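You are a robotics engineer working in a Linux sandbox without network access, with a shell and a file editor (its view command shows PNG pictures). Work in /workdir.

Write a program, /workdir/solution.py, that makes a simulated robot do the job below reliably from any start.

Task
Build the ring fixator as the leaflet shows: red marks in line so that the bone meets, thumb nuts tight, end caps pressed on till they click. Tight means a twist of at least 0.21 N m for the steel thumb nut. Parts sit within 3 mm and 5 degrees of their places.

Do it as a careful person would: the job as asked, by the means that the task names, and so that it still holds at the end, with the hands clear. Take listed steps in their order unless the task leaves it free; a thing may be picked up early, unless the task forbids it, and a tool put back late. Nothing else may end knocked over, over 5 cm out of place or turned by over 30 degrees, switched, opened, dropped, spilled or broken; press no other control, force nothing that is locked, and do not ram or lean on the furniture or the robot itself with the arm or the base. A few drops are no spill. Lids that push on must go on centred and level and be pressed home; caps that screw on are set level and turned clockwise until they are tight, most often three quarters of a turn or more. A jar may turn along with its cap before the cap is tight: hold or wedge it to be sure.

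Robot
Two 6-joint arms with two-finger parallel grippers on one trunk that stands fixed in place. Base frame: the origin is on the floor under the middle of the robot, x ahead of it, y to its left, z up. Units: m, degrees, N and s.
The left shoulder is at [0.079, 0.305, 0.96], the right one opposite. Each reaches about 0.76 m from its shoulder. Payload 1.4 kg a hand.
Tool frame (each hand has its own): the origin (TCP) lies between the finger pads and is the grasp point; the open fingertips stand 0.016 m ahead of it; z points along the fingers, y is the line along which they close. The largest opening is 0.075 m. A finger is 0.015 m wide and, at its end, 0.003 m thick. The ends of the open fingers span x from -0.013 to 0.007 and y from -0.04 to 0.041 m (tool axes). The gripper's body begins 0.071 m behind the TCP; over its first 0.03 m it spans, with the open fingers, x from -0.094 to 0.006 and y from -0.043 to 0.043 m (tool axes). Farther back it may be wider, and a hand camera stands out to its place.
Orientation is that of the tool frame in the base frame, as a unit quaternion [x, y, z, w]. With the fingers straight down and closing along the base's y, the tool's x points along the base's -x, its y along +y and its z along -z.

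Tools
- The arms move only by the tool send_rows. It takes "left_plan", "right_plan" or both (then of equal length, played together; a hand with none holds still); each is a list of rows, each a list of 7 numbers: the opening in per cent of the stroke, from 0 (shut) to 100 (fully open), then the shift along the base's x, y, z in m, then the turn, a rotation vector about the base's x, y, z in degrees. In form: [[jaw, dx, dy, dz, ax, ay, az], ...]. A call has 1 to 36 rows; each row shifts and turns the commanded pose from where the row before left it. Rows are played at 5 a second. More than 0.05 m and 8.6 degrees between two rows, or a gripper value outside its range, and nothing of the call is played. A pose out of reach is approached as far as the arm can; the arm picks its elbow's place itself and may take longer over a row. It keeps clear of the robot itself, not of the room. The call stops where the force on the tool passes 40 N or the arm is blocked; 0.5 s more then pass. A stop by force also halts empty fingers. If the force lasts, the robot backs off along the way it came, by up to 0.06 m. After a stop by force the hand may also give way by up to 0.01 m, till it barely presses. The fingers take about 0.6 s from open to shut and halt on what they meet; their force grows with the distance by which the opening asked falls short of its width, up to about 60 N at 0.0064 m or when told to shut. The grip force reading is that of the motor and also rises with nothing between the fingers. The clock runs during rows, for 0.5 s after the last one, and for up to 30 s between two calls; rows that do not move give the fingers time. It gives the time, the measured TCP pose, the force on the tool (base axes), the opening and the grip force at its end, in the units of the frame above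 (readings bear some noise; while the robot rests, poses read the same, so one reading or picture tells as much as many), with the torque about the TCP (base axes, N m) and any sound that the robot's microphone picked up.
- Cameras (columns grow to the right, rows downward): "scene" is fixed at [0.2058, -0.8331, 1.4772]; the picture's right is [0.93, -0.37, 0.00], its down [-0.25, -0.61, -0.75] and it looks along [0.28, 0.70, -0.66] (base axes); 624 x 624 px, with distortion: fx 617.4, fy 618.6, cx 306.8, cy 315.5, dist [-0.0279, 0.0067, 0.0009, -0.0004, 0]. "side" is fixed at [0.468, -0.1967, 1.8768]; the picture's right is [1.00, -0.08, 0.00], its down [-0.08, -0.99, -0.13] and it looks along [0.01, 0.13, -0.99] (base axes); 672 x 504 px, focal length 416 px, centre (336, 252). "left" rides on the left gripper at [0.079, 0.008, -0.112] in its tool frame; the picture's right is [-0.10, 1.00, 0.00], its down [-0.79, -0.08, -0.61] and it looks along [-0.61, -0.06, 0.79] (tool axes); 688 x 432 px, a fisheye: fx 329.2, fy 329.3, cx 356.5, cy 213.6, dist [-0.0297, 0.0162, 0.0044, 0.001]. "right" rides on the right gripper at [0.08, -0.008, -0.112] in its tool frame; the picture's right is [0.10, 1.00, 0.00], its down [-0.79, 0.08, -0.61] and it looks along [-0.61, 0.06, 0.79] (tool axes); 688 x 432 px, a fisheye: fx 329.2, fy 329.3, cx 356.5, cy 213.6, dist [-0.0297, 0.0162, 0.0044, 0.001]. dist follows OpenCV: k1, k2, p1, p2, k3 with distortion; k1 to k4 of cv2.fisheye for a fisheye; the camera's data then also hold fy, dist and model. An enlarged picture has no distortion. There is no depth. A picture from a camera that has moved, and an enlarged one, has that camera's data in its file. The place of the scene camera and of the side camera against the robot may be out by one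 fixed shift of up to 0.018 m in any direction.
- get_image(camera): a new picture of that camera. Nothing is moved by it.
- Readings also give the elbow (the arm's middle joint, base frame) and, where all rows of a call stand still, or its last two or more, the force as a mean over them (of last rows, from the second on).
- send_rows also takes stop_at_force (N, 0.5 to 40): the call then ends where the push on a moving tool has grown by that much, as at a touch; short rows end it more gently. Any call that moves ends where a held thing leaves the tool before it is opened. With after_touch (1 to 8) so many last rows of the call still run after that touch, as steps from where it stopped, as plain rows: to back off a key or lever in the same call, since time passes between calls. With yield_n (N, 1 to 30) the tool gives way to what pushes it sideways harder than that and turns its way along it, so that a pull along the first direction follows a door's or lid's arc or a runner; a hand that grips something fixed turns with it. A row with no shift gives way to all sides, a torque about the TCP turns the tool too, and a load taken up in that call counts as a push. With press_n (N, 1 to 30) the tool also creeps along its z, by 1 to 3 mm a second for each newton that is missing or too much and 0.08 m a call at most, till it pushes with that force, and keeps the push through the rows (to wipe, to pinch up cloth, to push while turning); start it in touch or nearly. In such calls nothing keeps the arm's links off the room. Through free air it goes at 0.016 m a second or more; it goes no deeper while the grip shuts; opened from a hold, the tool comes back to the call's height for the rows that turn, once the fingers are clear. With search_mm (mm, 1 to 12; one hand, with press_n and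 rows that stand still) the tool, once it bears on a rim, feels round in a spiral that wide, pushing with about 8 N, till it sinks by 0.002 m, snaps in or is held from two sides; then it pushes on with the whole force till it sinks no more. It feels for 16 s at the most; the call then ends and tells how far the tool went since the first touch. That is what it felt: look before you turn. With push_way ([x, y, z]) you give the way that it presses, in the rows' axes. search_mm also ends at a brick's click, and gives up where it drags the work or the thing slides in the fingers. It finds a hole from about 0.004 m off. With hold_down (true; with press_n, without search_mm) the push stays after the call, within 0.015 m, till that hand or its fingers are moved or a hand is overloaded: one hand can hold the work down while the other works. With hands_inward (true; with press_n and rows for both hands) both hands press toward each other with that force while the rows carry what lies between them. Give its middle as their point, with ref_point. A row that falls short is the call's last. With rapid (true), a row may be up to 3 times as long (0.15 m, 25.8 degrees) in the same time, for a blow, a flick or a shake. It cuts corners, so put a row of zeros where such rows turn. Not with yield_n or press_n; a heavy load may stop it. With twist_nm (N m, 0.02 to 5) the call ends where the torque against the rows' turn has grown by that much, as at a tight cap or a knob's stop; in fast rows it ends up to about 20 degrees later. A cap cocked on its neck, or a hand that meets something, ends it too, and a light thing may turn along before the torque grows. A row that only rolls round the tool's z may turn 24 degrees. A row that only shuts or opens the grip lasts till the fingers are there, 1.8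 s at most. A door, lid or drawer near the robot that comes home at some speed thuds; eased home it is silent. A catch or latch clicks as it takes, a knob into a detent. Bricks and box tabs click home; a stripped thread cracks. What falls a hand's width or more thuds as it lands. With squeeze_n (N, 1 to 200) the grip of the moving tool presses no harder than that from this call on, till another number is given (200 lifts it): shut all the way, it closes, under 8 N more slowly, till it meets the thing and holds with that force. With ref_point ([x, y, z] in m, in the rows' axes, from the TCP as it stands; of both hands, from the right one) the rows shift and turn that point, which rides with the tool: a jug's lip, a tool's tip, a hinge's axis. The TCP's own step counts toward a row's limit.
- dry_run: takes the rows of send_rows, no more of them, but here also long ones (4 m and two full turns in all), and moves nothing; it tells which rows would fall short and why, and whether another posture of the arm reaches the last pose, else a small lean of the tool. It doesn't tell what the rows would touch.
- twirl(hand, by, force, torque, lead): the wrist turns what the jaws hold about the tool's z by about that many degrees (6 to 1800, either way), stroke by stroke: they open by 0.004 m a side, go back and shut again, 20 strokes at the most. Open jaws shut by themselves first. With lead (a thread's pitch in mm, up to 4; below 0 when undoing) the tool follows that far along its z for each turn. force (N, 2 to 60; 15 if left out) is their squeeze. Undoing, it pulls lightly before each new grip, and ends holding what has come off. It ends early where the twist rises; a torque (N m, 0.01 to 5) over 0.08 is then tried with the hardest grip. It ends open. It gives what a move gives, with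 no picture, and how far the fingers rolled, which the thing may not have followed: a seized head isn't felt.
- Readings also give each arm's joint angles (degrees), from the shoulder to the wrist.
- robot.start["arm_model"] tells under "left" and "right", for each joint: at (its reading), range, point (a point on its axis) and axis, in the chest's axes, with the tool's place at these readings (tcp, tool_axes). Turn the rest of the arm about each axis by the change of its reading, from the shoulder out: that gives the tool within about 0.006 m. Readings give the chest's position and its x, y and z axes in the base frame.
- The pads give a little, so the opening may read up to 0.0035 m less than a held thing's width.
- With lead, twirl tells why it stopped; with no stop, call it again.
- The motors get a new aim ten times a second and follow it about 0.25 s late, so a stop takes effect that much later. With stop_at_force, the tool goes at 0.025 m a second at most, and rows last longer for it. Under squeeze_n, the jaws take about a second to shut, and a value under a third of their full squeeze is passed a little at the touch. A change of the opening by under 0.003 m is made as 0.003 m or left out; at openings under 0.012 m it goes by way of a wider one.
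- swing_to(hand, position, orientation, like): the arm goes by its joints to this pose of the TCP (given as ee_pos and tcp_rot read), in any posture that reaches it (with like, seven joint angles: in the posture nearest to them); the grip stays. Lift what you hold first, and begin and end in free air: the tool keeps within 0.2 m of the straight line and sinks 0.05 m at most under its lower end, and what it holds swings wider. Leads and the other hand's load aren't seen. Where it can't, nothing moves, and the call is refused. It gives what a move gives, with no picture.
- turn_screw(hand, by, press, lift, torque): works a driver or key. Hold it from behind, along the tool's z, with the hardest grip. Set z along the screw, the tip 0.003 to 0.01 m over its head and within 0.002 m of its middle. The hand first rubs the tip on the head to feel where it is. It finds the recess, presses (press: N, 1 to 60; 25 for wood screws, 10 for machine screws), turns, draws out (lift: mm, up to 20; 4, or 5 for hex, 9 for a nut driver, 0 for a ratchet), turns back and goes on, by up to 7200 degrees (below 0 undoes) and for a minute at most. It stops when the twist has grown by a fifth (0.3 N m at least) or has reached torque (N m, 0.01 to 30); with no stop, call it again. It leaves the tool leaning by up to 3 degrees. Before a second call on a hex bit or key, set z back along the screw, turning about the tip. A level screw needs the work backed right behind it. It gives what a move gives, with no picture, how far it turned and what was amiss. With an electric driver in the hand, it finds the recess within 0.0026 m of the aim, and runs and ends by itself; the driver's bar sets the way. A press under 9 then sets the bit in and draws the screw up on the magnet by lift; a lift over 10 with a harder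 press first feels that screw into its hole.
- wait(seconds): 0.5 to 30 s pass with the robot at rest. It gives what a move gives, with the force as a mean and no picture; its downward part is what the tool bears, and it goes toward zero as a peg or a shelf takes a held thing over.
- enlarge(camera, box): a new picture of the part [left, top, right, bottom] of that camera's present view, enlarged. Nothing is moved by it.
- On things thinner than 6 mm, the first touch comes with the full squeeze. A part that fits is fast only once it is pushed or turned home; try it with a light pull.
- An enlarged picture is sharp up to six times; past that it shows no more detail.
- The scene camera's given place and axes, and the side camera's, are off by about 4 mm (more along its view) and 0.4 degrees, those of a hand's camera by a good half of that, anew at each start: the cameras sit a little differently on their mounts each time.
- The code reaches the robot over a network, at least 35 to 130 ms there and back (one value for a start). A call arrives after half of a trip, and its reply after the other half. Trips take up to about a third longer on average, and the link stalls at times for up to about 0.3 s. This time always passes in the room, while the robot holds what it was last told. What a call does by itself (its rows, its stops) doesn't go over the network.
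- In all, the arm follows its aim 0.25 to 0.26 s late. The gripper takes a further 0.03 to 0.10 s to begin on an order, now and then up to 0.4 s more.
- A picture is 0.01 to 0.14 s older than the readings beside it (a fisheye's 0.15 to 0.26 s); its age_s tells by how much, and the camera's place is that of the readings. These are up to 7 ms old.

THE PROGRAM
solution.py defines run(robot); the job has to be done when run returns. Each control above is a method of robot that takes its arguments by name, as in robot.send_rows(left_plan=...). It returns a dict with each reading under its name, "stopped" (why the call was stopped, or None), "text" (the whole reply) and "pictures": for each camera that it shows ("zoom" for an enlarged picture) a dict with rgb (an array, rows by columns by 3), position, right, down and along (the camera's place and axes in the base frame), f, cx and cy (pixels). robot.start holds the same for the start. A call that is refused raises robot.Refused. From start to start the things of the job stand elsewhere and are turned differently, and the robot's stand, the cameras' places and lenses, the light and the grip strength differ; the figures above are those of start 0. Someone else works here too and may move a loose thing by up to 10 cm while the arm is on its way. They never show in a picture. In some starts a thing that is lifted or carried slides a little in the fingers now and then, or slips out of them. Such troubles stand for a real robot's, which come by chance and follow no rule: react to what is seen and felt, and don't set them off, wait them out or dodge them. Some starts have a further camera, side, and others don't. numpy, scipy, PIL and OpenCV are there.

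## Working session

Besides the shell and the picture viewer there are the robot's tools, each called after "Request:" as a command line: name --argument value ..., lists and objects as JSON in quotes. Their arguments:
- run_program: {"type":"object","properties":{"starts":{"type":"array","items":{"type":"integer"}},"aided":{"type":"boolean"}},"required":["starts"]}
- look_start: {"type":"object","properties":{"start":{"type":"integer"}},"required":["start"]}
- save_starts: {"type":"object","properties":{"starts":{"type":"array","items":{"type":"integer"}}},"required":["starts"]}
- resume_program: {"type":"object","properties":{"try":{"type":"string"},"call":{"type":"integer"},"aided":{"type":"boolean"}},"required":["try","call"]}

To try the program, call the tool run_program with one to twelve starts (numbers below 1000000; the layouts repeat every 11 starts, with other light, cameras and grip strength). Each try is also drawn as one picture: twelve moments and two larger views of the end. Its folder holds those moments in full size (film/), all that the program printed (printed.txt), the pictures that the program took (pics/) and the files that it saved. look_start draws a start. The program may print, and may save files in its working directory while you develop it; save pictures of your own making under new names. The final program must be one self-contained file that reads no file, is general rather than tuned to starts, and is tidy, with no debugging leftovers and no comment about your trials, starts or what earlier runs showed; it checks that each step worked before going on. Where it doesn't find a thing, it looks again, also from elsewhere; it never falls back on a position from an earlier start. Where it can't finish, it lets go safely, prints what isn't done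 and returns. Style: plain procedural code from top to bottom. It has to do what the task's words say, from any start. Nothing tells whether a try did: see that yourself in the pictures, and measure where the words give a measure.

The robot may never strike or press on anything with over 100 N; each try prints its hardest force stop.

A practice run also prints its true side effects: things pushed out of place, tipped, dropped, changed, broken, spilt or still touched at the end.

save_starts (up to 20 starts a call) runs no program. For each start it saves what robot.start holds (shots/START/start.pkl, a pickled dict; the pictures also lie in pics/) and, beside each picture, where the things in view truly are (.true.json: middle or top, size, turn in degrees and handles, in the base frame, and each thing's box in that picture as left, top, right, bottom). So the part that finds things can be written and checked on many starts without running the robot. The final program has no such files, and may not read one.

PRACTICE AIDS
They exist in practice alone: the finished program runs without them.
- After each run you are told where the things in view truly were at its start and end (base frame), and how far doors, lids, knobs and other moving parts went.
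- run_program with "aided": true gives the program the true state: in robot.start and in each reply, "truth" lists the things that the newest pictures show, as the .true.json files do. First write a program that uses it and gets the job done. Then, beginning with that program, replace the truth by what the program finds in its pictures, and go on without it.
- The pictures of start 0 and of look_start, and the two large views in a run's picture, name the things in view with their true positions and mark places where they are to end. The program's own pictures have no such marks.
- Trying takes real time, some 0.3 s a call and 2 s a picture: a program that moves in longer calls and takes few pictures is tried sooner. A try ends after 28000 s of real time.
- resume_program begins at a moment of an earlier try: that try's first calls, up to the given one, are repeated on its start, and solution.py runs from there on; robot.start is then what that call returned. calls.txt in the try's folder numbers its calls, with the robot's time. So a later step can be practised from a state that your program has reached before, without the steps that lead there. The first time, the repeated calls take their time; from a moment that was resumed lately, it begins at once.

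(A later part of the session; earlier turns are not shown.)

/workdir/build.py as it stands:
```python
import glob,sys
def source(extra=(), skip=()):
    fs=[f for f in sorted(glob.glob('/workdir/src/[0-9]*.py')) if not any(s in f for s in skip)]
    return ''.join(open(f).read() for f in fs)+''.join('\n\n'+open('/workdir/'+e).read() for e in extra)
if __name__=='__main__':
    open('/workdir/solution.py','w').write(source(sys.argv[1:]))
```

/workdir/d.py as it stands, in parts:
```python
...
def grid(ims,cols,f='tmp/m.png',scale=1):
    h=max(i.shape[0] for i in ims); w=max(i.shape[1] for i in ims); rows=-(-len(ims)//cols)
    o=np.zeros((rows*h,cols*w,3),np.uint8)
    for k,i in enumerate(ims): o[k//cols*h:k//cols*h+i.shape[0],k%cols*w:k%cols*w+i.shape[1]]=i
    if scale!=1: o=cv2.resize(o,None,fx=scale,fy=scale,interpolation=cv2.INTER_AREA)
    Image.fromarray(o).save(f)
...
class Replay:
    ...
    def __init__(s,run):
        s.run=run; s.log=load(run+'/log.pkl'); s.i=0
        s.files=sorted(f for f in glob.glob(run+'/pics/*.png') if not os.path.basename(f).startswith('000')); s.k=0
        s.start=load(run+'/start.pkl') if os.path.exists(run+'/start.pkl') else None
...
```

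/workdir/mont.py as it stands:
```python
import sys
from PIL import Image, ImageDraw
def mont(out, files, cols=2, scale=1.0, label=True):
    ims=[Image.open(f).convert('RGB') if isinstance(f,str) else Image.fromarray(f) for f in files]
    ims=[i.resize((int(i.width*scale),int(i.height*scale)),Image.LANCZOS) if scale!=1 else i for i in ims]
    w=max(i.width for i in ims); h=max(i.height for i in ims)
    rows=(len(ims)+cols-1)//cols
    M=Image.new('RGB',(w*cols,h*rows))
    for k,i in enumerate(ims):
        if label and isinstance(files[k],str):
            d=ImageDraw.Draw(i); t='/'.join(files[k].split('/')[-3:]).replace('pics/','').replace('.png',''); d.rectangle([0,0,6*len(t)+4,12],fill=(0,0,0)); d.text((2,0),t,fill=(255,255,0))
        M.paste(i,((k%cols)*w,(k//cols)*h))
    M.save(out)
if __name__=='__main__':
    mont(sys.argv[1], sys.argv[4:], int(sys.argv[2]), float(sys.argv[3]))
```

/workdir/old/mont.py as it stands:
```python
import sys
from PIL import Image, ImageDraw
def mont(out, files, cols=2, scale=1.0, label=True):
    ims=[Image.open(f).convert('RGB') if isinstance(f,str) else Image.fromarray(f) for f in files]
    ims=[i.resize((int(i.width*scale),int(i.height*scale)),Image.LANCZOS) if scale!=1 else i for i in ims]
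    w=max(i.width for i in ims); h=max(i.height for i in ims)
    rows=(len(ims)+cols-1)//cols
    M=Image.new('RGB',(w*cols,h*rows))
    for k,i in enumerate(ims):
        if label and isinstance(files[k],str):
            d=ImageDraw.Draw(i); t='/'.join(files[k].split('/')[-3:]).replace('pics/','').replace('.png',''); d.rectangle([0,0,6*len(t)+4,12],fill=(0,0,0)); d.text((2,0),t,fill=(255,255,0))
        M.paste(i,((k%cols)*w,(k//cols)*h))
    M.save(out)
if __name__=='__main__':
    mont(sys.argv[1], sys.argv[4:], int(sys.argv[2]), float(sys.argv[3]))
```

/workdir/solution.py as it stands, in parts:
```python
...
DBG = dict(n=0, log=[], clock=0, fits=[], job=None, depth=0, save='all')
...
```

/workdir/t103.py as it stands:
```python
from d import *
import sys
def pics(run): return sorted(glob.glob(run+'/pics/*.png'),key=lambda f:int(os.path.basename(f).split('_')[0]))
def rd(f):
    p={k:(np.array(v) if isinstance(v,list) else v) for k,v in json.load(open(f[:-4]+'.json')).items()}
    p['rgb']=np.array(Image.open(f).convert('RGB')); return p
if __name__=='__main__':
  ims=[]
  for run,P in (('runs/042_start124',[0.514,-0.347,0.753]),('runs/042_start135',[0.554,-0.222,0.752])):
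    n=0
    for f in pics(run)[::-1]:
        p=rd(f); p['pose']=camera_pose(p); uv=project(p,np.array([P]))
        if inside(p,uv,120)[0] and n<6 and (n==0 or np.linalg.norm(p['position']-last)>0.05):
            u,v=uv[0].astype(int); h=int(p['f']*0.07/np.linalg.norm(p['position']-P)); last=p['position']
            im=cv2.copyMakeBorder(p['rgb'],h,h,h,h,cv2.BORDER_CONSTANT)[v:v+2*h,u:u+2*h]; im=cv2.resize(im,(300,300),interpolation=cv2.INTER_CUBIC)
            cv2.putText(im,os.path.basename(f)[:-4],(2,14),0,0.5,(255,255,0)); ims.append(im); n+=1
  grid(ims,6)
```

```bash
cd /workdir; grep -v surveyed runs/046_start130/trace.txt | cut -c1-170
```

```text
[356 0s] >> look_again
[358 814s] spot [ 0.628 -0.34   0.758] [('thumb nut', 0.85), ('end cap', 0.6)]
[360 824s] spot [ 0.628 -0.34   0.758] [('end cap', 0.97), ('end cap', 0.56)]
[360 824s] >> way_to_stand None
[360 824s] >> way_to_clear end cap right lean 87 tilt 125 pick -66 place -69 drop 0 cost 18.2 goal [ 0.4   -0.272  0.745] lean 90
[360 824s] pick end cap right [ 0.6266 -0.3318  0.7502] tilt/pick/place/drop/cost [125. -66. -69.   0.  18.]
[362 843s]  locate 0.96 [  3.4 -13.6  -4. ] colour 0.96
[362 843s] !! Mishap in grasp: the end cap has been shifted
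[362 843s] >> recover
[362 843s] >> empty_hands
[362 843s] >> look_again
[364 847s] spot [ 0.6266 -0.3318  0.758 ] [('thumb nut', 0.86), ('end cap', 0.74), ('thumb nut', 0.74)]
[366 852s] spot [ 0.6266 -0.3318  0.758 ] [('end cap', 0.94), ('thumb nut', 0.72), ('end cap', 0.55)]
[366 852s] >> way_to_stand None
[366 852s] >> way_to_clear end cap right lean 91 tilt -55 pick -66 place -69 drop 0 cost 22.1 goal [ 0.4   -0.288  0.745] lean 90
[366 852s] pick end cap right [ 0.63   -0.3454  0.7461] tilt/pick/place/drop/cost [-55. -66. -69.   0.  22.]
[368 864s]  locate 0.95 [ 0.  -0.3  0.2] colour 0.96
[373 875s]  unsettled [-0.4  0.9 -3. ] [ 0.16  1.2   0.21 -1.07 -0.18  0.31]
[374 875s]  locate 0.99 [-0.1  1.  -0.5] colour 0.71
[378 883s]  unsettled [-0.9  0.  -1.3] [-0.08  1.2   1.23 -1.39 -1.06  0.11]
[380 885s]  picked F [-1.9  0.5 -0.6] Tq [-0.01 -0.02 -0.05] op 12.6
[380 885s] >> set_down
[382 890s] !! Unseen in check_hold: the end cap does not show in the fingers
[382 890s]  hold 0.39 [0. 0. 0.] mm [0. 0. 0.] deg op 12.6
[384 895s]  unsettled [ 0.1 -1.2  3.7] [ 0.04  0.58 -0.1  -0.34  0.02  0.19]
[388 901s]  slid [-0.5  0.9 -2.7] of 4.0 F [-1.1 -0.3  4.8] Tq [ 0.02  0.01 -0.02] op 12.6
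[391 904s] pick end cap right [ 0.3995 -0.2871  0.7423] tilt/pick/place/drop/cost [60. 90. 21.  0. -2.]
[393 912s]  locate 0.9 [-0.4 10.1  4. ] colour 1.00
[397 919s]  locate 0.99 [1.1 1.6 0.3] colour 0.83
[400 924s]  picked F [0.4 0.7 0.2] Tq [ 0.   -0.03  0.01] op 12.9
[402 930s]  hold 0.98 [0.7 0.9 2.1] mm [ 0.   0.2 -0. ] deg op 12.9
[405 934s]  hold 0.98 [-0.  -0.1  0. ] mm [ 0. -0.  0.] deg op 12.9
[406 934s]  frame 0.32 None
[406 934s]  lined up [-0.1  0.5  4.5] mm [ 0.1  0.3 -0. ] deg
[409 939s]  hole True rubs 2 [-2.8  1.  -4.5]
[410 940s]  slid [-1.8  0.3 -8.5] of 9.0 F [ 0.7 -0.3 -0.5] Tq [ 0.    0.02 -0.02] op 12.9
[414 945s] HEARD: snap
[415 948s]  cap None force 14 [ -0.   -1.3 -10.3] F [-0.9  0.   1.9] Tq [-0.05  0.13 -0.03] op 12.9
```

```bash
cd /workdir && python3 build.py && python3 lint.py | tail -5; awk 'length>150' solution.py | wc -l; wc -l solution.py; cp solution.py old/solution_v10.py; cp -r src old/src_v10; grep -c "pickle\|DBG" solution.py
```

```text
unused local rod in lying_places
unused local rod in way_to_stand
unused local others in way_to_stand
unused globals ['run']
longest line 147 lines 2013
0
2013 solution.py
0
```

Request:
run_program --starts '[136,137,138,139,140,141,142,143,144,145,146,147]'

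```text
start 136: the program ran to its end; ended at 2009 s after 1279 calls; force stops 0; side effects: none; picture: runs/047_start136/film.png
truly, at the start (base frame, m): fixator base middle [0.533, 0.0, 0.826], turned -90.0 degrees; blue fixator ring middle [0.657, 0.206, 0.788], turned -5.0 degrees; gold fixator ring middle [0.652, -0.21, 0.786], turned -166.0 degrees; long spacer middle [0.37, 0.297, 0.775], turned -111.0 degrees; short spacer middle [0.389, 0.348, 0.768], turned -111.0 degrees; steel collar middle [0.405, -0.37, 0.752], turned -86.0 degrees; long spacer middle [0.421, 0.277, 0.775], turned -111.0 degrees; short spacer middle [0.441, 0.328, 0.768], turned -111.0 degrees; steel collar middle [0.459, -0.367, 0.752], turned -86.0 degrees; long spacer middle [0.473, 0.257, 0.775], turned -111.0 degrees; short spacer middle [0.492, 0.309, 0.768], turned -111.0 degrees; steel collar middle [0.514, -0.363, 0.752], turned -86.0 degrees; steel thumb nut middle [0.408, -0.42, 0.755], turned -86.0 degrees; end cap middle [0.411, -0.47, 0.756], turned -86.0 degrees; steel thumb nut middle [0.463, -0.416, 0.755], turned -86.0 degrees; end cap middle [0.466, -0.466, 0.756], turned -86.0 degrees
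truly, at the end (base frame, m): fixator base middle [0.533, 0.0, 0.826], turned -90.0 degrees; blue fixator ring middle [0.533, 0.0, 0.816], turned -90.0 degrees; gold fixator ring middle [0.533, 0.001, 0.875], turned -91.0 degrees; long spacer middle [0.502, -0.052, 0.841], turned -78.0 degrees; short spacer middle [0.503, 0.052, 0.788], turned 147.0 degrees; steel collar middle [0.502, -0.051, 0.879], turned 17.0 degrees; long spacer middle [0.503, 0.052, 0.841], turned -66.0 degrees; short spacer middle [0.502, -0.051, 0.788], turned -86.0 degrees; steel collar middle [0.503, 0.052, 0.879], turned 29.0 degrees; long spacer middle [0.593, -0.001, 0.841], turned -80.0 degrees; short spacer middle [0.592, 0.0, 0.788], turned -71.0 degrees; steel collar middle [0.592, 0.0, 0.879], turned 17.0 degrees; steel thumb nut middle [0.502, -0.052, 0.891], turned -14.0 degrees; end cap middle [0.502, -0.052, 0.911], turned 34.0 degrees; steel thumb nut middle [0.593, 0.0, 0.891], turned -8.0 degrees; end cap middle [0.593, 0.0, 0.911], turned 39.0 degrees
The fixator is built.

start 137: the program ran to its end; ended at 2110 s after 1412 calls; force stops 0; side effects: none; picture: runs/047_start137/film.png
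truly, at the start (base frame, m): fixator base middle [0.55, -0.004, 0.826], turned -88.0 degrees; blue fixator ring middle [0.548, 0.2, 0.788], turned -35.0 degrees; gold fixator ring middle [0.508, -0.207, 0.786], turned -160.0 degrees; long spacer middle [0.485, 0.394, 0.775], turned -105.0 degrees; short spacer middle [0.5, 0.447, 0.768], turned -105.0 degrees; steel collar middle [0.451, -0.356, 0.752], turned -93.0 degrees; long spacer middle [0.538, 0.379, 0.775], turned -105.0 degrees; short spacer middle [0.553, 0.432, 0.768], turned -105.0 degrees; steel collar middle [0.506, -0.359, 0.752], turned -93.0 degrees; long spacer middle [0.591, 0.365, 0.775], turned -105.0 degrees; short spacer middle [0.606, 0.418, 0.768], turned -105.0 degrees; steel collar middle [0.561, -0.361, 0.752], turned -93.0 degrees; steel thumb nut middle [0.449, -0.406, 0.755], turned -93.0 degrees; end cap middle [0.447, -0.456, 0.756], turned -93.0 degrees; steel thumb nut middle [0.504, -0.409, 0.755], turned -93.0 degrees; end cap middle [0.502, -0.459, 0.756], turned -93.0 degrees
truly, at the end (base frame, m): fixator base middle [0.55, -0.003, 0.826], turned -88.0 degrees; blue fixator ring middle [0.55, -0.003, 0.816], turned -88.0 degrees; gold fixator ring middle [0.55, -0.003, 0.875], turned -88.0 degrees; long spacer middle [0.61, -0.002, 0.841], turned -94.0 degrees; short spacer middle [0.61, -0.002, 0.788], turned -121.0 degrees; steel collar middle [0.518, 0.048, 0.879], turned 16.0 degrees; long spacer middle [0.522, -0.057, 0.841], turned -84.0 degrees; short spacer middle [0.521, -0.057, 0.788], turned -82.0 degrees; steel collar middle [0.609, -0.002, 0.879], turned -28.0 degrees; long spacer middle [0.519, 0.048, 0.841], turned -108.0 degrees; short spacer middle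 [0.518, 0.047, 0.788], turned -103.0 degrees; steel collar middle [0.521, -0.056, 0.879], turned -3.0 degrees; steel thumb nut middle [0.518, 0.048, 0.891], turned -5.0 degrees; end cap middle [0.61, -0.002, 0.911], turned 26.0 degrees; steel thumb nut middle [0.522, -0.056, 0.891], turned -75.0 degrees; end cap middle [0.518, 0.048, 0.911], turned 30.0 degrees
Trying again: the fingers did not close on the collar.
Trying again: the part has slipped out of the fingers.
The fixator is built.

start 138: the program ran to its end; ended at 1597 s after 971 calls; force stops 0; side effects: none; picture: runs/047_start138/film.png
truly, at the start (base frame, m): fixator base middle [0.483, 0.25, 0.826], turned -90.0 degrees; blue fixator ring middle [0.504, 0.447, 0.788], turned -9.0 degrees; gold fixator ring middle [0.525, 0.068, 0.786], turned -176.0 degrees; long spacer middle [0.512, 0.584, 0.775], turned -81.0 degrees; short spacer middle [0.503, 0.638, 0.768], turned -81.0 degrees; steel collar middle [0.414, -0.1, 0.752], turned -122.0 degrees; long spacer middle [0.566, 0.593, 0.775], turned -81.0 degrees; short spacer middle [0.557, 0.647, 0.768], turned -81.0 degrees; steel collar middle [0.461, -0.13, 0.752], turned -122.0 degrees; long spacer middle [0.62, 0.602, 0.775], turned -81.0 degrees; short spacer middle [0.611, 0.656, 0.768], turned -81.0 degrees; steel collar middle [0.508, -0.159, 0.752], turned -122.0 degrees; steel thumb nut middle [0.388, -0.143, 0.755], turned -122.0 degrees; end cap middle [0.361, -0.185, 0.756], turned -122.0 degrees; steel thumb nut middle [0.435, -0.172, 0.755], turned -122.0 degrees; end cap middle [0.408, -0.214, 0.756], turned -122.0 degrees
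truly, at the end (base frame, m): fixator base middle [0.483, 0.25, 0.826], turned -90.0 degrees; blue fixator ring middle [0.483, 0.25, 0.816], turned -90.0 degrees; gold fixator ring middle [0.483, 0.25, 0.875], turned -90.0 degrees; long spacer middle [0.543, 0.25, 0.841], turned -74.0 degrees; short spacer middle [0.543, 0.25, 0.788], turned -118.0 degrees; steel collar middle [0.543, 0.25, 0.879], turned -50.0 degrees; long spacer middle [0.453, 0.302, 0.841], turned -78.0 degrees; short spacer middle [0.453, 0.302, 0.788], turned -70.0 degrees; steel collar middle [0.452, 0.302, 0.879], turned -37.0 degrees; long spacer middle [0.452, 0.198, 0.841], turned -171.0 degrees; short spacer middle [0.452, 0.198, 0.788], turned -159.0 degrees; steel collar middle [0.452, 0.198, 0.879], turned -114.0 degrees; steel thumb nut middle [0.543, 0.25, 0.891], turned -90.0 degrees; end cap middle [0.543, 0.25, 0.911], turned -80.0 degrees; steel thumb nut middle [0.453, 0.302, 0.891], turned -152.0 degrees; end cap middle [0.453, 0.302, 0.911], turned -114.0 degrees
The fixator is built.

start 139: the program ran to its end; ended at 1670 s after 1043 calls; force stops 0; side effects: none; picture: runs/047_start139/film.png
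truly, at the start (base frame, m): fixator base middle [0.483, -0.05, 0.826], turned -90.0 degrees; blue fixator ring middle [0.531, 0.146, 0.788], turned -6.0 degrees; gold fixator ring middle [0.464, -0.254, 0.786], turned -178.0 degrees; long spacer middle [0.471, 0.331, 0.775], turned -98.0 degrees; short spacer middle [0.478, 0.386, 0.768], turned -98.0 degrees; steel collar middle [0.501, -0.403, 0.752], turned -81.0 degrees; long spacer middle [0.525, 0.324, 0.775], turned -98.0 degrees; short spacer middle [0.533, 0.378, 0.768], turned -98.0 degrees; steel collar middle [0.555, -0.394, 0.752], turned -81.0 degrees; long spacer middle [0.58, 0.316, 0.775], turned -98.0 degrees; short spacer middle [0.587, 0.371, 0.768], turned -98.0 degrees; steel collar middle [0.61, -0.386, 0.752], turned -81.0 degrees; steel thumb nut middle [0.509, -0.452, 0.755], turned -81.0 degrees; end cap middle [0.517, -0.502, 0.756], turned -81.0 degrees; steel thumb nut middle [0.563, -0.444, 0.755], turned -81.0 degrees; end cap middle [0.571, -0.493, 0.756], turned -81.0 degrees
truly, at the end (base frame, m): fixator base middle [0.483, -0.05, 0.826], turned -90.0 degrees; blue fixator ring middle [0.483, -0.05, 0.816], turned -90.0 degrees; gold fixator ring middle [0.483, -0.05, 0.875], turned -91.0 degrees; long spacer middle [0.453, -0.102, 0.841], turned -83.0 degrees; short spacer middle [0.542, -0.05, 0.788], turned -91.0 degrees; steel collar middle [0.452, -0.102, 0.879], turned 48.0 degrees; long spacer middle [0.453, 0.002, 0.841], turned -90.0 degrees; short spacer middle [0.452, 0.002, 0.788], turned -104.0 degrees; steel collar middle [0.453, 0.002, 0.879], turned 32.0 degrees; long spacer middle [0.543, -0.051, 0.841], turned -71.0 degrees; short spacer middle [0.452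, -0.102, 0.788], turned -95.0 degrees; steel collar middle [0.543, -0.05, 0.879], turned 6.0 degrees; steel thumb nut middle [0.453, -0.102, 0.891], turned 17.0 degrees; end cap middle [0.543, -0.05, 0.911], turned 37.0 degrees; steel thumb nut middle [0.453, 0.002, 0.891], turned -2.0 degrees; end cap middle [0.453, 0.002, 0.911], turned 26.0 degrees
The fixator is built.

start 140: the program ran to its end; ended at 1801 s after 1113 calls; force stops 0; side effects: none; picture: runs/047_start140/film.png
truly, at the start (base frame, m): fixator base middle [0.533, 0.1, 0.826], turned -90.0 degrees; blue fixator ring middle [0.548, 0.3, 0.788], turned -35.0 degrees; gold fixator ring middle [0.593, -0.094, 0.786], turned -165.0 degrees; long spacer middle [0.507, 0.459, 0.775], turned -94.0 degrees; short spacer middle [0.511, 0.513, 0.768], turned -94.0 degrees; steel collar middle [0.463, -0.239, 0.752], turned -111.0 degrees; long spacer middle [0.562, 0.454, 0.775], turned -94.0 degrees; short spacer middle [0.566, 0.509, 0.768], turned -94.0 degrees; steel collar middle [0.514, -0.259, 0.752], turned -111.0 degrees; long spacer middle [0.617, 0.45, 0.775], turned -94.0 degrees; short spacer middle [0.621, 0.505, 0.768], turned -94.0 degrees; steel collar middle [0.566, -0.279, 0.752], turned -111.0 degrees; steel thumb nut middle [0.445, -0.286, 0.755], turned -111.0 degrees; end cap middle [0.427, -0.333, 0.756], turned -111.0 degrees; steel thumb nut middle [0.496, -0.306, 0.755], turned -111.0 degrees; end cap middle [0.478, -0.352, 0.756], turned -111.0 degrees
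truly, at the end (base frame, m): fixator base middle [0.533, 0.1, 0.826], turned -90.0 degrees; blue fixator ring middle [0.533, 0.099, 0.816], turned -90.0 degrees; gold fixator ring middle [0.534, 0.1, 0.875], turned -91.0 degrees; long spacer middle [0.593, 0.099, 0.841], turned -70.0 degrees; short spacer middle [0.502, 0.048, 0.788], turned -98.0 degrees; steel collar middle [0.593, 0.1, 0.879], turned -118.0 degrees; long spacer middle [0.503, 0.152, 0.841], turned -97.0 degrees; short spacer middle [0.503, 0.152, 0.788], turned -100.0 degrees; steel collar middle [0.502, 0.152, 0.879], turned -10.0 degrees; long spacer middle [0.503, 0.048, 0.841], turned -129.0 degrees; short spacer middle [0.593, 0.1, 0.788], turned -114.0 degrees; steel collar middle [0.502, 0.048, 0.879], turned -16.0 degrees; steel thumb nut middle [0.503, 0.048, 0.891], turned -43.0 degrees; end cap middle [0.503, 0.152, 0.911], turned -3.0 degrees; steel thumb nut middle [0.503, 0.152, 0.891], turned -42.0 degrees; end cap middle [0.593, 0.1, 0.911], turned -22.0 degrees
The fixator is built.

start 141: the program ran to its end; ended at 1887 s after 1189 calls; force stops 0; side effects: none; picture: runs/047_start141/film.png
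truly, at the start (base frame, m): fixator base middle [0.533, 0.0, 0.826], turned -90.0 degrees; blue fixator ring middle [0.548, 0.2, 0.788], turned -35.0 degrees; gold fixator ring middle [0.529, -0.235, 0.786], turned -165.0 degrees; long spacer middle [0.46, 0.368, 0.775], turned -93.0 degrees; short spacer middle [0.463, 0.423, 0.768], turned -93.0 degrees; steel collar middle [0.498, -0.377, 0.752], turned -83.0 degrees; long spacer middle [0.514, 0.365, 0.775], turned -93.0 degrees; short spacer middle [0.517, 0.42, 0.768], turned -93.0 degrees; steel collar middle [0.552, -0.371, 0.752], turned -83.0 degrees; long spacer middle [0.569, 0.362, 0.775], turned -93.0 degrees; short spacer middle [0.572, 0.417, 0.768], turned -93.0 degrees; steel collar middle [0.607, -0.364, 0.752], turned -83.0 degrees; steel thumb nut middle [0.503, -0.427, 0.755], turned -83.0 degrees; end cap middle [0.509, -0.477, 0.756], turned -83.0 degrees; steel thumb nut middle [0.558, -0.42, 0.755], turned -83.0 degrees; end cap middle [0.564, -0.47, 0.756], turned -83.0 degrees
truly, at the end (base frame, m): fixator base middle [0.533, 0.0, 0.826], turned -90.0 degrees; blue fixator ring middle [0.533, 0.001, 0.816], turned -90.0 degrees; gold fixator ring middle [0.533, -0.001, 0.875], turned -90.0 degrees; long spacer middle [0.503, 0.052, 0.841], turned -58.0 degrees; short spacer middle [0.503, 0.053, 0.788], turned -78.0 degrees; steel collar middle [0.503, 0.052, 0.879], turned 39.0 degrees; long spacer middle [0.503, -0.052, 0.841], turned -75.0 degrees; short spacer middle [0.593, 0.0, 0.788], turned -68.0 degrees; steel collar middle [0.593, 0.0, 0.879], turned 24.0 degrees; long spacer middle [0.593, -0.001, 0.841], turned -65.0 degrees; short spacer middle [0.502, -0.051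, 0.788], turned -84.0 degrees; steel collar middle [0.502, -0.052, 0.879], turned 11.0 degrees; steel thumb nut middle [0.593, 0.0, 0.891], turned 7.0 degrees; end cap middle [0.503, 0.052, 0.911], turned 49.0 degrees; steel thumb nut middle [0.503, -0.052, 0.891], turned -87.0 degrees; end cap middle [0.503, -0.052, 0.911], turned -12.0 degrees
Trying again: the thumb nut is not where it was.
The fixator is built.

start 142: the program ran to its end; ended at 1897 s after 1123 calls; force stops 0; side effects: none; picture: runs/047_start142/film.png
truly, at the start (base frame, m): fixator base middle [0.533, 0.2, 0.826], turned -90.0 degrees; blue fixator ring middle [0.446, 0.397, 0.788], turned -70.0 degrees; gold fixator ring middle [0.522, 0.011, 0.786], turned -169.0 degrees; long spacer middle [0.424, 0.578, 0.775], turned -85.0 degrees; short spacer middle [0.419, 0.633, 0.768], turned -85.0 degrees; steel collar middle [0.46, -0.152, 0.752], turned -83.0 degrees; long spacer middle [0.479, 0.583, 0.775], turned -85.0 degrees; short spacer middle [0.474, 0.638, 0.768], turned -85.0 degrees; steel collar middle [0.515, -0.145, 0.752], turned -83.0 degrees; long spacer middle [0.533, 0.588, 0.775], turned -85.0 degrees; short spacer middle [0.529, 0.642, 0.768], turned -85.0 degrees; steel collar middle [0.569, -0.138, 0.752], turned -83.0 degrees; steel thumb nut middle [0.466, -0.201, 0.755], turned -83.0 degrees; end cap middle [0.472, -0.251, 0.756], turned -83.0 degrees; steel thumb nut middle [0.521, -0.194, 0.755], turned -83.0 degrees; end cap middle [0.527, -0.244, 0.756], turned -83.0 degrees
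truly, at the end (base frame, m): fixator base middle [0.533, 0.2, 0.826], turned -90.0 degrees; blue fixator ring middle [0.533, 0.2, 0.816], turned -90.0 degrees; gold fixator ring middle [0.534, 0.2, 0.875], turned -90.0 degrees; long spacer middle [0.502, 0.148, 0.841], turned 172.0 degrees; short spacer middle [0.502, 0.148, 0.788], turned 174.0 degrees; steel collar middle [0.593, 0.199, 0.879], turned -51.0 degrees; long spacer middle [0.593, 0.199, 0.841], turned -124.0 degrees; short spacer middle [0.593, 0.2, 0.788], turned -160.0 degrees; steel collar middle [0.503, 0.252, 0.879], turned 0.0 degrees; long spacer middle [0.503, 0.251, 0.841], turned -104.0 degrees; short spacer middle [0.503, 0.251, 0.788], turned -94.0 degrees; steel collar middle [0.502, 0.148, 0.879], turned -23.0 degrees; steel thumb nut middle [0.593, 0.2, 0.891], turned -112.0 degrees; end cap middle [0.593, 0.2, 0.911], turned -86.0 degrees; steel thumb nut middle [0.503, 0.252, 0.891], turned -132.0 degrees; end cap middle [0.503, 0.252, 0.911], turned 88.0 degrees
The fixator is built.

start 143: the program ran to its end; ended at 1704 s after 1036 calls; force stops 0; side effects: none; picture: runs/047_start143/film.png
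truly, at the start (base frame, m): fixator base middle [0.533, -0.1, 0.826], turned -90.0 degrees; blue fixator ring middle [0.548, 0.1, 0.788], turned -35.0 degrees; gold fixator ring middle [0.484, -0.293, 0.786], turned -177.0 degrees; long spacer middle [0.448, 0.313, 0.775], turned -118.0 degrees; short spacer middle [0.473, 0.361, 0.768], turned -118.0 degrees; steel collar middle [0.488, -0.435, 0.752], turned -102.0 degrees; long spacer middle [0.496, 0.287, 0.775], turned -118.0 degrees; short spacer middle [0.522, 0.335, 0.768], turned -118.0 degrees; steel collar middle [0.542, -0.446, 0.752], turned -102.0 degrees; long spacer middle [0.545, 0.261, 0.775], turned -118.0 degrees; short spacer middle [0.57, 0.31, 0.768], turned -118.0 degrees; steel collar middle [0.596, -0.457, 0.752], turned -102.0 degrees; steel thumb nut middle [0.478, -0.484, 0.755], turned -102.0 degrees; end cap middle [0.468, -0.533, 0.756], turned -102.0 degrees; steel thumb nut middle [0.532, -0.495, 0.755], turned -102.0 degrees; end cap middle [0.522, -0.544, 0.756], turned -102.0 degrees
truly, at the end (base frame, m): fixator base middle [0.533, -0.1, 0.826], turned -90.0 degrees; blue fixator ring middle [0.532, -0.1, 0.816], turned -90.0 degrees; gold fixator ring middle [0.532, -0.101, 0.875], turned -90.0 degrees; long spacer middle [0.503, -0.153, 0.841], turned 148.0 degrees; short spacer middle [0.502, -0.152, 0.788], turned -122.0 degrees; steel collar middle [0.503, -0.152, 0.879], turned -38.0 degrees; long spacer middle [0.592, -0.1, 0.841], turned -105.0 degrees; short spacer middle [0.503, -0.048, 0.788], turned -87.0 degrees; steel collar middle [0.593, -0.1, 0.879], turned -5.0 degrees; long spacer middle [0.503, -0.048, 0.841], turned -91.0 degrees; short spacer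 middle [0.593, -0.101, 0.788], turned -77.0 degrees; steel collar middle [0.503, -0.048, 0.879], turned -6.0 degrees; steel thumb nut middle [0.593, -0.1, 0.891], turned -16.0 degrees; end cap middle [0.593, -0.1, 0.911], turned 18.0 degrees; steel thumb nut middle [0.503, -0.048, 0.891], turned -48.0 degrees; end cap middle [0.503, -0.152, 0.911], turned -38.0 degrees
The fixator is built.

start 144: the program ran to its end; ended at 1613 s after 939 calls; force stops 0; side effects: none; picture: runs/047_start144/film.png
truly, at the start (base frame, m): fixator base middle [0.433, 0.2, 0.826], turned -90.0 degrees; blue fixator ring middle [0.449, 0.4, 0.788], turned -35.0 degrees; gold fixator ring middle [0.555, -0.011, 0.786], turned -161.0 degrees; long spacer middle [0.472, 0.578, 0.775], turned -94.0 degrees; short spacer middle [0.476, 0.632, 0.768], turned -94.0 degrees; steel collar middle [0.281, -0.145, 0.752], turned -89.0 degrees; long spacer middle [0.527, 0.574, 0.775], turned -94.0 degrees; short spacer middle [0.531, 0.628, 0.768], turned -94.0 degrees; steel collar middle [0.336, -0.144, 0.752], turned -89.0 degrees; long spacer middle [0.582, 0.57, 0.775], turned -94.0 degrees; short spacer middle [0.586, 0.624, 0.768], turned -94.0 degrees; steel collar middle [0.391, -0.143, 0.752], turned -89.0 degrees; steel thumb nut middle [0.282, -0.195, 0.755], turned -89.0 degrees; end cap middle [0.283, -0.245, 0.756], turned -89.0 degrees; steel thumb nut middle [0.337, -0.194, 0.755], turned -89.0 degrees; end cap middle [0.337, -0.244, 0.756], turned -89.0 degrees
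truly, at the end (base frame, m): fixator base middle [0.433, 0.2, 0.826], turned -90.0 degrees; blue fixator ring middle [0.434, 0.199, 0.816], turned -90.0 degrees; gold fixator ring middle [0.433, 0.2, 0.875], turned -90.0 degrees; long spacer middle [0.493, 0.199, 0.841], turned -152.0 degrees; short spacer middle [0.493, 0.2, 0.788], turned -132.0 degrees; steel collar middle [0.403, 0.148, 0.879], turned -113.0 degrees; long spacer middle [0.403, 0.252, 0.841], turned -138.0 degrees; short spacer middle [0.403, 0.252, 0.788], turned 175.0 degrees; steel collar middle [0.403, 0.252, 0.879], turned -76.0 degrees; long spacer middle [0.403, 0.148, 0.841], turned -178.0 degrees; short spacer middle [0.402, 0.148, 0.788], turned 169.0 degrees; steel collar middle [0.492, 0.2, 0.879], turned -20.0 degrees; steel thumb nut middle [0.403, 0.148, 0.891], turned -98.0 degrees; end cap middle [0.403, 0.252, 0.911], turned -73.0 degrees; steel thumb nut middle [0.403, 0.252, 0.891], turned -95.0 degrees; end cap middle [0.493, 0.2, 0.911], turned -73.0 degrees
Trying again: the fingers did not close on the collar.
The fixator is built.

start 145: the program ran to its end; ended at 2129 s after 1363 calls; force stops 0; side effects: none; picture: runs/047_start145/film.png
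truly, at the start (base frame, m): fixator base middle [0.578, -0.054, 0.826], turned -90.0 degrees; blue fixator ring middle [0.62, 0.159, 0.788], turned -11.0 degrees; gold fixator ring middle [0.487, -0.274, 0.786], turned -178.0 degrees; long spacer middle [0.495, 0.304, 0.775], turned -56.0 degrees; short spacer middle [0.464, 0.35, 0.768], turned -56.0 degrees; steel collar middle [0.509, -0.398, 0.752], turned -95.0 degrees; long spacer middle [0.541, 0.335, 0.775], turned -56.0 degrees; short spacer middle [0.51, 0.381, 0.768], turned -56.0 degrees; steel collar middle [0.564, -0.402, 0.752], turned -95.0 degrees; long spacer middle [0.586, 0.366, 0.775], turned -56.0 degrees; short spacer middle [0.555, 0.411, 0.768], turned -56.0 degrees; steel collar middle [0.619, -0.407, 0.752], turned -95.0 degrees; steel thumb nut middle [0.505, -0.447, 0.755], turned -95.0 degrees; end cap middle [0.501, -0.497, 0.756], turned -95.0 degrees; steel thumb nut middle [0.56, -0.452, 0.755], turned -95.0 degrees; end cap middle [0.556, -0.502, 0.756], turned -95.0 degrees
truly, at the end (base frame, m): fixator base middle [0.578, -0.053, 0.826], turned -90.0 degrees; blue fixator ring middle [0.578, -0.053, 0.816], turned -89.0 degrees; gold fixator ring middle [0.577, -0.053, 0.875], turned -90.0 degrees; long spacer middle [0.638, -0.054, 0.841], turned -59.0 degrees; short spacer middle [0.548, -0.105, 0.788], turned -154.0 degrees; steel collar middle [0.548, -0.001, 0.879], turned -48.0 degrees; long spacer middle [0.548, -0.002, 0.841], turned -21.0 degrees; short spacer middle [0.638, -0.053, 0.788], turned -86.0 degrees; steel collar middle [0.548, -0.106, 0.879], turned 8.0 degrees; long spacer middle [0.548, -0.106, 0.841], turned -35.0 degrees; short spacer middle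 [0.547, -0.001, 0.788], turned -43.0 degrees; steel collar middle [0.638, -0.053, 0.879], turned -2.0 degrees; steel thumb nut middle [0.638, -0.053, 0.891], turned -63.0 degrees; end cap middle [0.638, -0.053, 0.911], turned -9.0 degrees; steel thumb nut middle [0.548, -0.002, 0.891], turned -32.0 degrees; end cap middle [0.548, -0.002, 0.911], turned 12.0 degrees
Trying again: the part has slipped out of the fingers.
Trying again: the collar is not where it was.
The fixator is built.

start 146: the program ran to its end; ended at 1920 s after 1173 calls; force stops 0; side effects: none; picture: runs/047_start146/film.png
truly, at the start (base frame, m): fixator base middle [0.533, 0.0, 0.826], turned -90.0 degrees; blue fixator ring middle [0.601, 0.207, 0.788], turned -17.0 degrees; gold fixator ring middle [0.578, -0.231, 0.786], turned -172.0 degrees; long spacer middle [0.418, 0.349, 0.775], turned -75.0 degrees; short spacer middle [0.404, 0.402, 0.768], turned -75.0 degrees; steel collar middle [0.463, -0.381, 0.752], turned -84.0 degrees; long spacer middle [0.471, 0.363, 0.775], turned -75.0 degrees; short spacer middle [0.457, 0.416, 0.768], turned -75.0 degrees; steel collar middle [0.518, -0.375, 0.752], turned -84.0 degrees; long spacer middle [0.524, 0.378, 0.775], turned -75.0 degrees; short spacer middle [0.51, 0.431, 0.768], turned -75.0 degrees; steel collar middle [0.573, -0.37, 0.752], turned -84.0 degrees; steel thumb nut middle [0.468, -0.43, 0.755], turned -84.0 degrees; end cap middle [0.473, -0.48, 0.756], turned -84.0 degrees; steel thumb nut middle [0.523, -0.425, 0.755], turned -84.0 degrees; end cap middle [0.528, -0.475, 0.756], turned -84.0 degrees
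truly, at the end (base frame, m): fixator base middle [0.533, 0.0, 0.826], turned -90.0 degrees; blue fixator ring middle [0.533, -0.001, 0.816], turned -90.0 degrees; gold fixator ring middle [0.533, -0.001, 0.875], turned -91.0 degrees; long spacer middle [0.503, 0.052, 0.841], turned 168.0 degrees; short spacer middle [0.502, 0.052, 0.788], turned -177.0 degrees; steel collar middle [0.593, 0.0, 0.879], turned 18.0 degrees; long spacer middle [0.503, -0.052, 0.841], turned -59.0 degrees; short spacer middle [0.503, -0.052, 0.788], turned -87.0 degrees; steel collar middle [0.503, 0.052, 0.879], turned -72.0 degrees; long spacer middle [0.593, 0.0, 0.841], turned -48.0 degrees; short spacer middle [0.592, 0.0, 0.788], turned -94.0 degrees; steel collar middle [0.502, -0.052, 0.879], turned 6.0 degrees; steel thumb nut middle [0.503, 0.052, 0.891], turned 8.0 degrees; end cap middle [0.593, -0.001, 0.911], turned 39.0 degrees; steel thumb nut middle [0.503, -0.052, 0.891], turned -38.0 degrees; end cap middle [0.503, 0.052, 0.911], turned 41.0 degrees
Trying again: the part has slipped out of the fingers.
The fixator is built.

start 147: the program ran to its end; ended at 2018 s after 1265 calls; force stops 0; side effects: none; picture: runs/047_start147/film.png
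truly, at the start (base frame, m): fixator base middle [0.533, 0.0, 0.826], turned -90.0 degrees; blue fixator ring middle [0.657, 0.206, 0.788], turned -5.0 degrees; gold fixator ring middle [0.652, -0.21, 0.786], turned -166.0 degrees; long spacer middle [0.37, 0.297, 0.775], turned -111.0 degrees; short spacer middle [0.389, 0.348, 0.768], turned -111.0 degrees; steel collar middle [0.405, -0.37, 0.752], turned -86.0 degrees; long spacer middle [0.421, 0.277, 0.775], turned -111.0 degrees; short spacer middle [0.441, 0.328, 0.768], turned -111.0 degrees; steel collar middle [0.459, -0.367, 0.752], turned -86.0 degrees; long spacer middle [0.473, 0.257, 0.775], turned -111.0 degrees; short spacer middle [0.492, 0.309, 0.768], turned -111.0 degrees; steel collar middle [0.514, -0.363, 0.752], turned -86.0 degrees; steel thumb nut middle [0.408, -0.42, 0.755], turned -86.0 degrees; end cap middle [0.411, -0.47, 0.756], turned -86.0 degrees; steel thumb nut middle [0.463, -0.416, 0.755], turned -86.0 degrees; end cap middle [0.466, -0.466, 0.756], turned -86.0 degrees
truly, at the end (base frame, m): fixator base middle [0.533, 0.0, 0.826], turned -90.0 degrees; blue fixator ring middle [0.533, 0.0, 0.816], turned -90.0 degrees; gold fixator ring middle [0.533, 0.0, 0.875], turned -91.0 degrees; long spacer middle [0.503, -0.051, 0.841], turned -78.0 degrees; short spacer middle [0.503, -0.052, 0.788], turned 145.0 degrees; steel collar middle [0.503, -0.051, 0.879], turned 17.0 degrees; long spacer middle [0.503, 0.052, 0.841], turned -66.0 degrees; short spacer middle [0.503, 0.053, 0.788], turned -97.0 degrees; steel collar middle [0.503, 0.052, 0.879], turned 28.0 degrees; long spacer middle [0.593, 0.0, 0.841], turned -81.0 degrees; short spacer middle [0.593, -0.001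, 0.788], turned -69.0 degrees; steel collar middle [0.592, 0.0, 0.879], turned 8.0 degrees; steel thumb nut middle [0.503, 0.052, 0.891], turned -1.0 degrees; end cap middle [0.503, -0.052, 0.911], turned 30.0 degrees; steel thumb nut middle [0.503, -0.052, 0.891], turned -11.0 degrees; end cap middle [0.593, 0.0, 0.911], turned 39.0 degrees
Trying again: the part has slipped out of the fingers.
The fixator is built.
```

```bash
cd /workdir; ls runs/047_start137 runs/047_start137/film; cat rec.py; sed -n 700,703p runs/047_start137/calls.txt | cut -c1-300; cmp solution.py old/solution_v10.py && echo same
```

```text
runs/047_start137:
calls.txt
film
film.png
pics
printed.txt
solution.py

runs/047_start137/film:
00_0s.png
01_47s.png
02_108s.png
03_212s.png
04_327s.png
05_503s.png
06_692s.png
07_852s.png
08_1049s.png
09_1434s.png
10_1764s.png
11_2110s.png
from t103 import *
def which(job,p):
    def bad(arm):
        q=ik(arm,camera_pose(p)@inv(arm['mount'])); return np.linalg.norm(p['position'][:2]-arm['root'][:2])
    return job['arms'][p['hand']]
def rebuild(run,s):
    """Calibration from a clean try's own pictures."""
    r=Fake(); r.start=load('shots/%d/start.pkl'%s); job=new_job(r); best=[]
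    for f in glob.glob('shots/%d/pics/*.true.json'%s):
        t=json.load(open(f))['things']
        if len(t)>len(best): best=t
    base,things=truth_things(best); job['base']=base; job['truth']=things
    fs=[f for f in pics(run) if not os.path.basename(f).startswith('000')][:34]; hand='left'; S={'left':[],'right':[]}
    for f in fs:
        if f.endswith('right.png'): hand='right'
        arm=job['arms'][hand]; arm['opening']=0.075
        if not f.endswith('zoom.png'):
            pic=prepare(arm,rd(f)); g=base_guesses(pic,base[:3,3],0.16); continue
        if len(S[hand])>=10: continue
        pic=prepare(arm,rd(f)); found=sight_base(pic,(g if len(S[hand])<2 else [])+[job['base']],0.6)
        if found is not None:
            S[hand].append((pic['read'],0.0,inv(pic['pose'])@found)); learn_errors(job,arm,S[hand],True)
    for arm in job['arms'].values(): arm['doubt']=0.012; arm['opening']=0.04
    print(run,{h:len(v) for h,v in S.items()}); job['robot']=None
    return job
def picture(job,run,n,hand,opening=0.04):
    arm=job['arms'][hand]; arm['opening']=opening; return prepare(arm,rd('%s/pics/%03d_zoom.png'%(run,n)))
if __name__=='__main__':
    for s in (124,128,135): pickle.dump(rebuild('runs/042_start%d'%s,s),open('tmp/job%d.pkl'%s,'wb'))
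    print([ (t['name']) for f in glob.glob('shots/135/pics/*side.true.json') for t in json.load(open(f))['things']])
700 988.4 s send_rows
701 989.6 s send_rows
702 990.9 s send_rows
703 992.1 s send_rows
same
```

View /workdir/runs/047_start145/film.png

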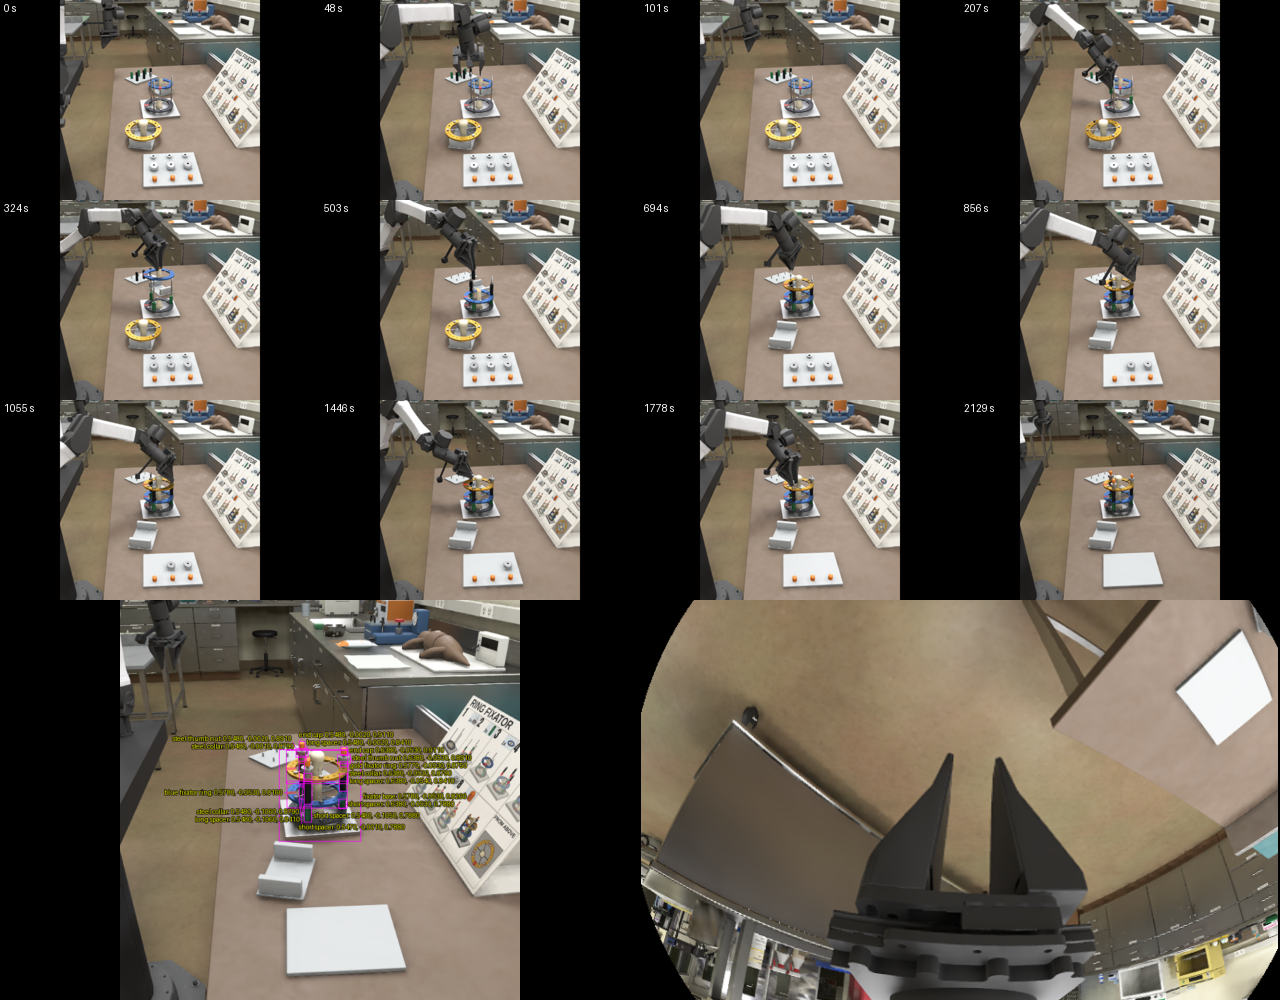

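```bash
cd /workdir && cat > t130.py <<'E'
from d import *
import sys
ims=[]
for r in sorted(glob.glob('runs/%s_start*'%sys.argv[1])):
    fs=sorted(glob.glob(r+'/pics/*.png'),key=lambda f:int(os.path.basename(f).split('_')[0]))
    im=np.array(Image.open(fs[-2]).convert('RGB'))[::-1,::-1]; k=480/max(im.shape[:2])
    im=cv2.resize(im,None,fx=k,fy=k,interpolation=cv2.INTER_AREA); cv2.putText(im,r[-3:],(2,18),0,0.7,(255,255,0),2); ims.append(im)
grid(ims,4)
E
python3 t130.py 047
```

```text
(no output)
```

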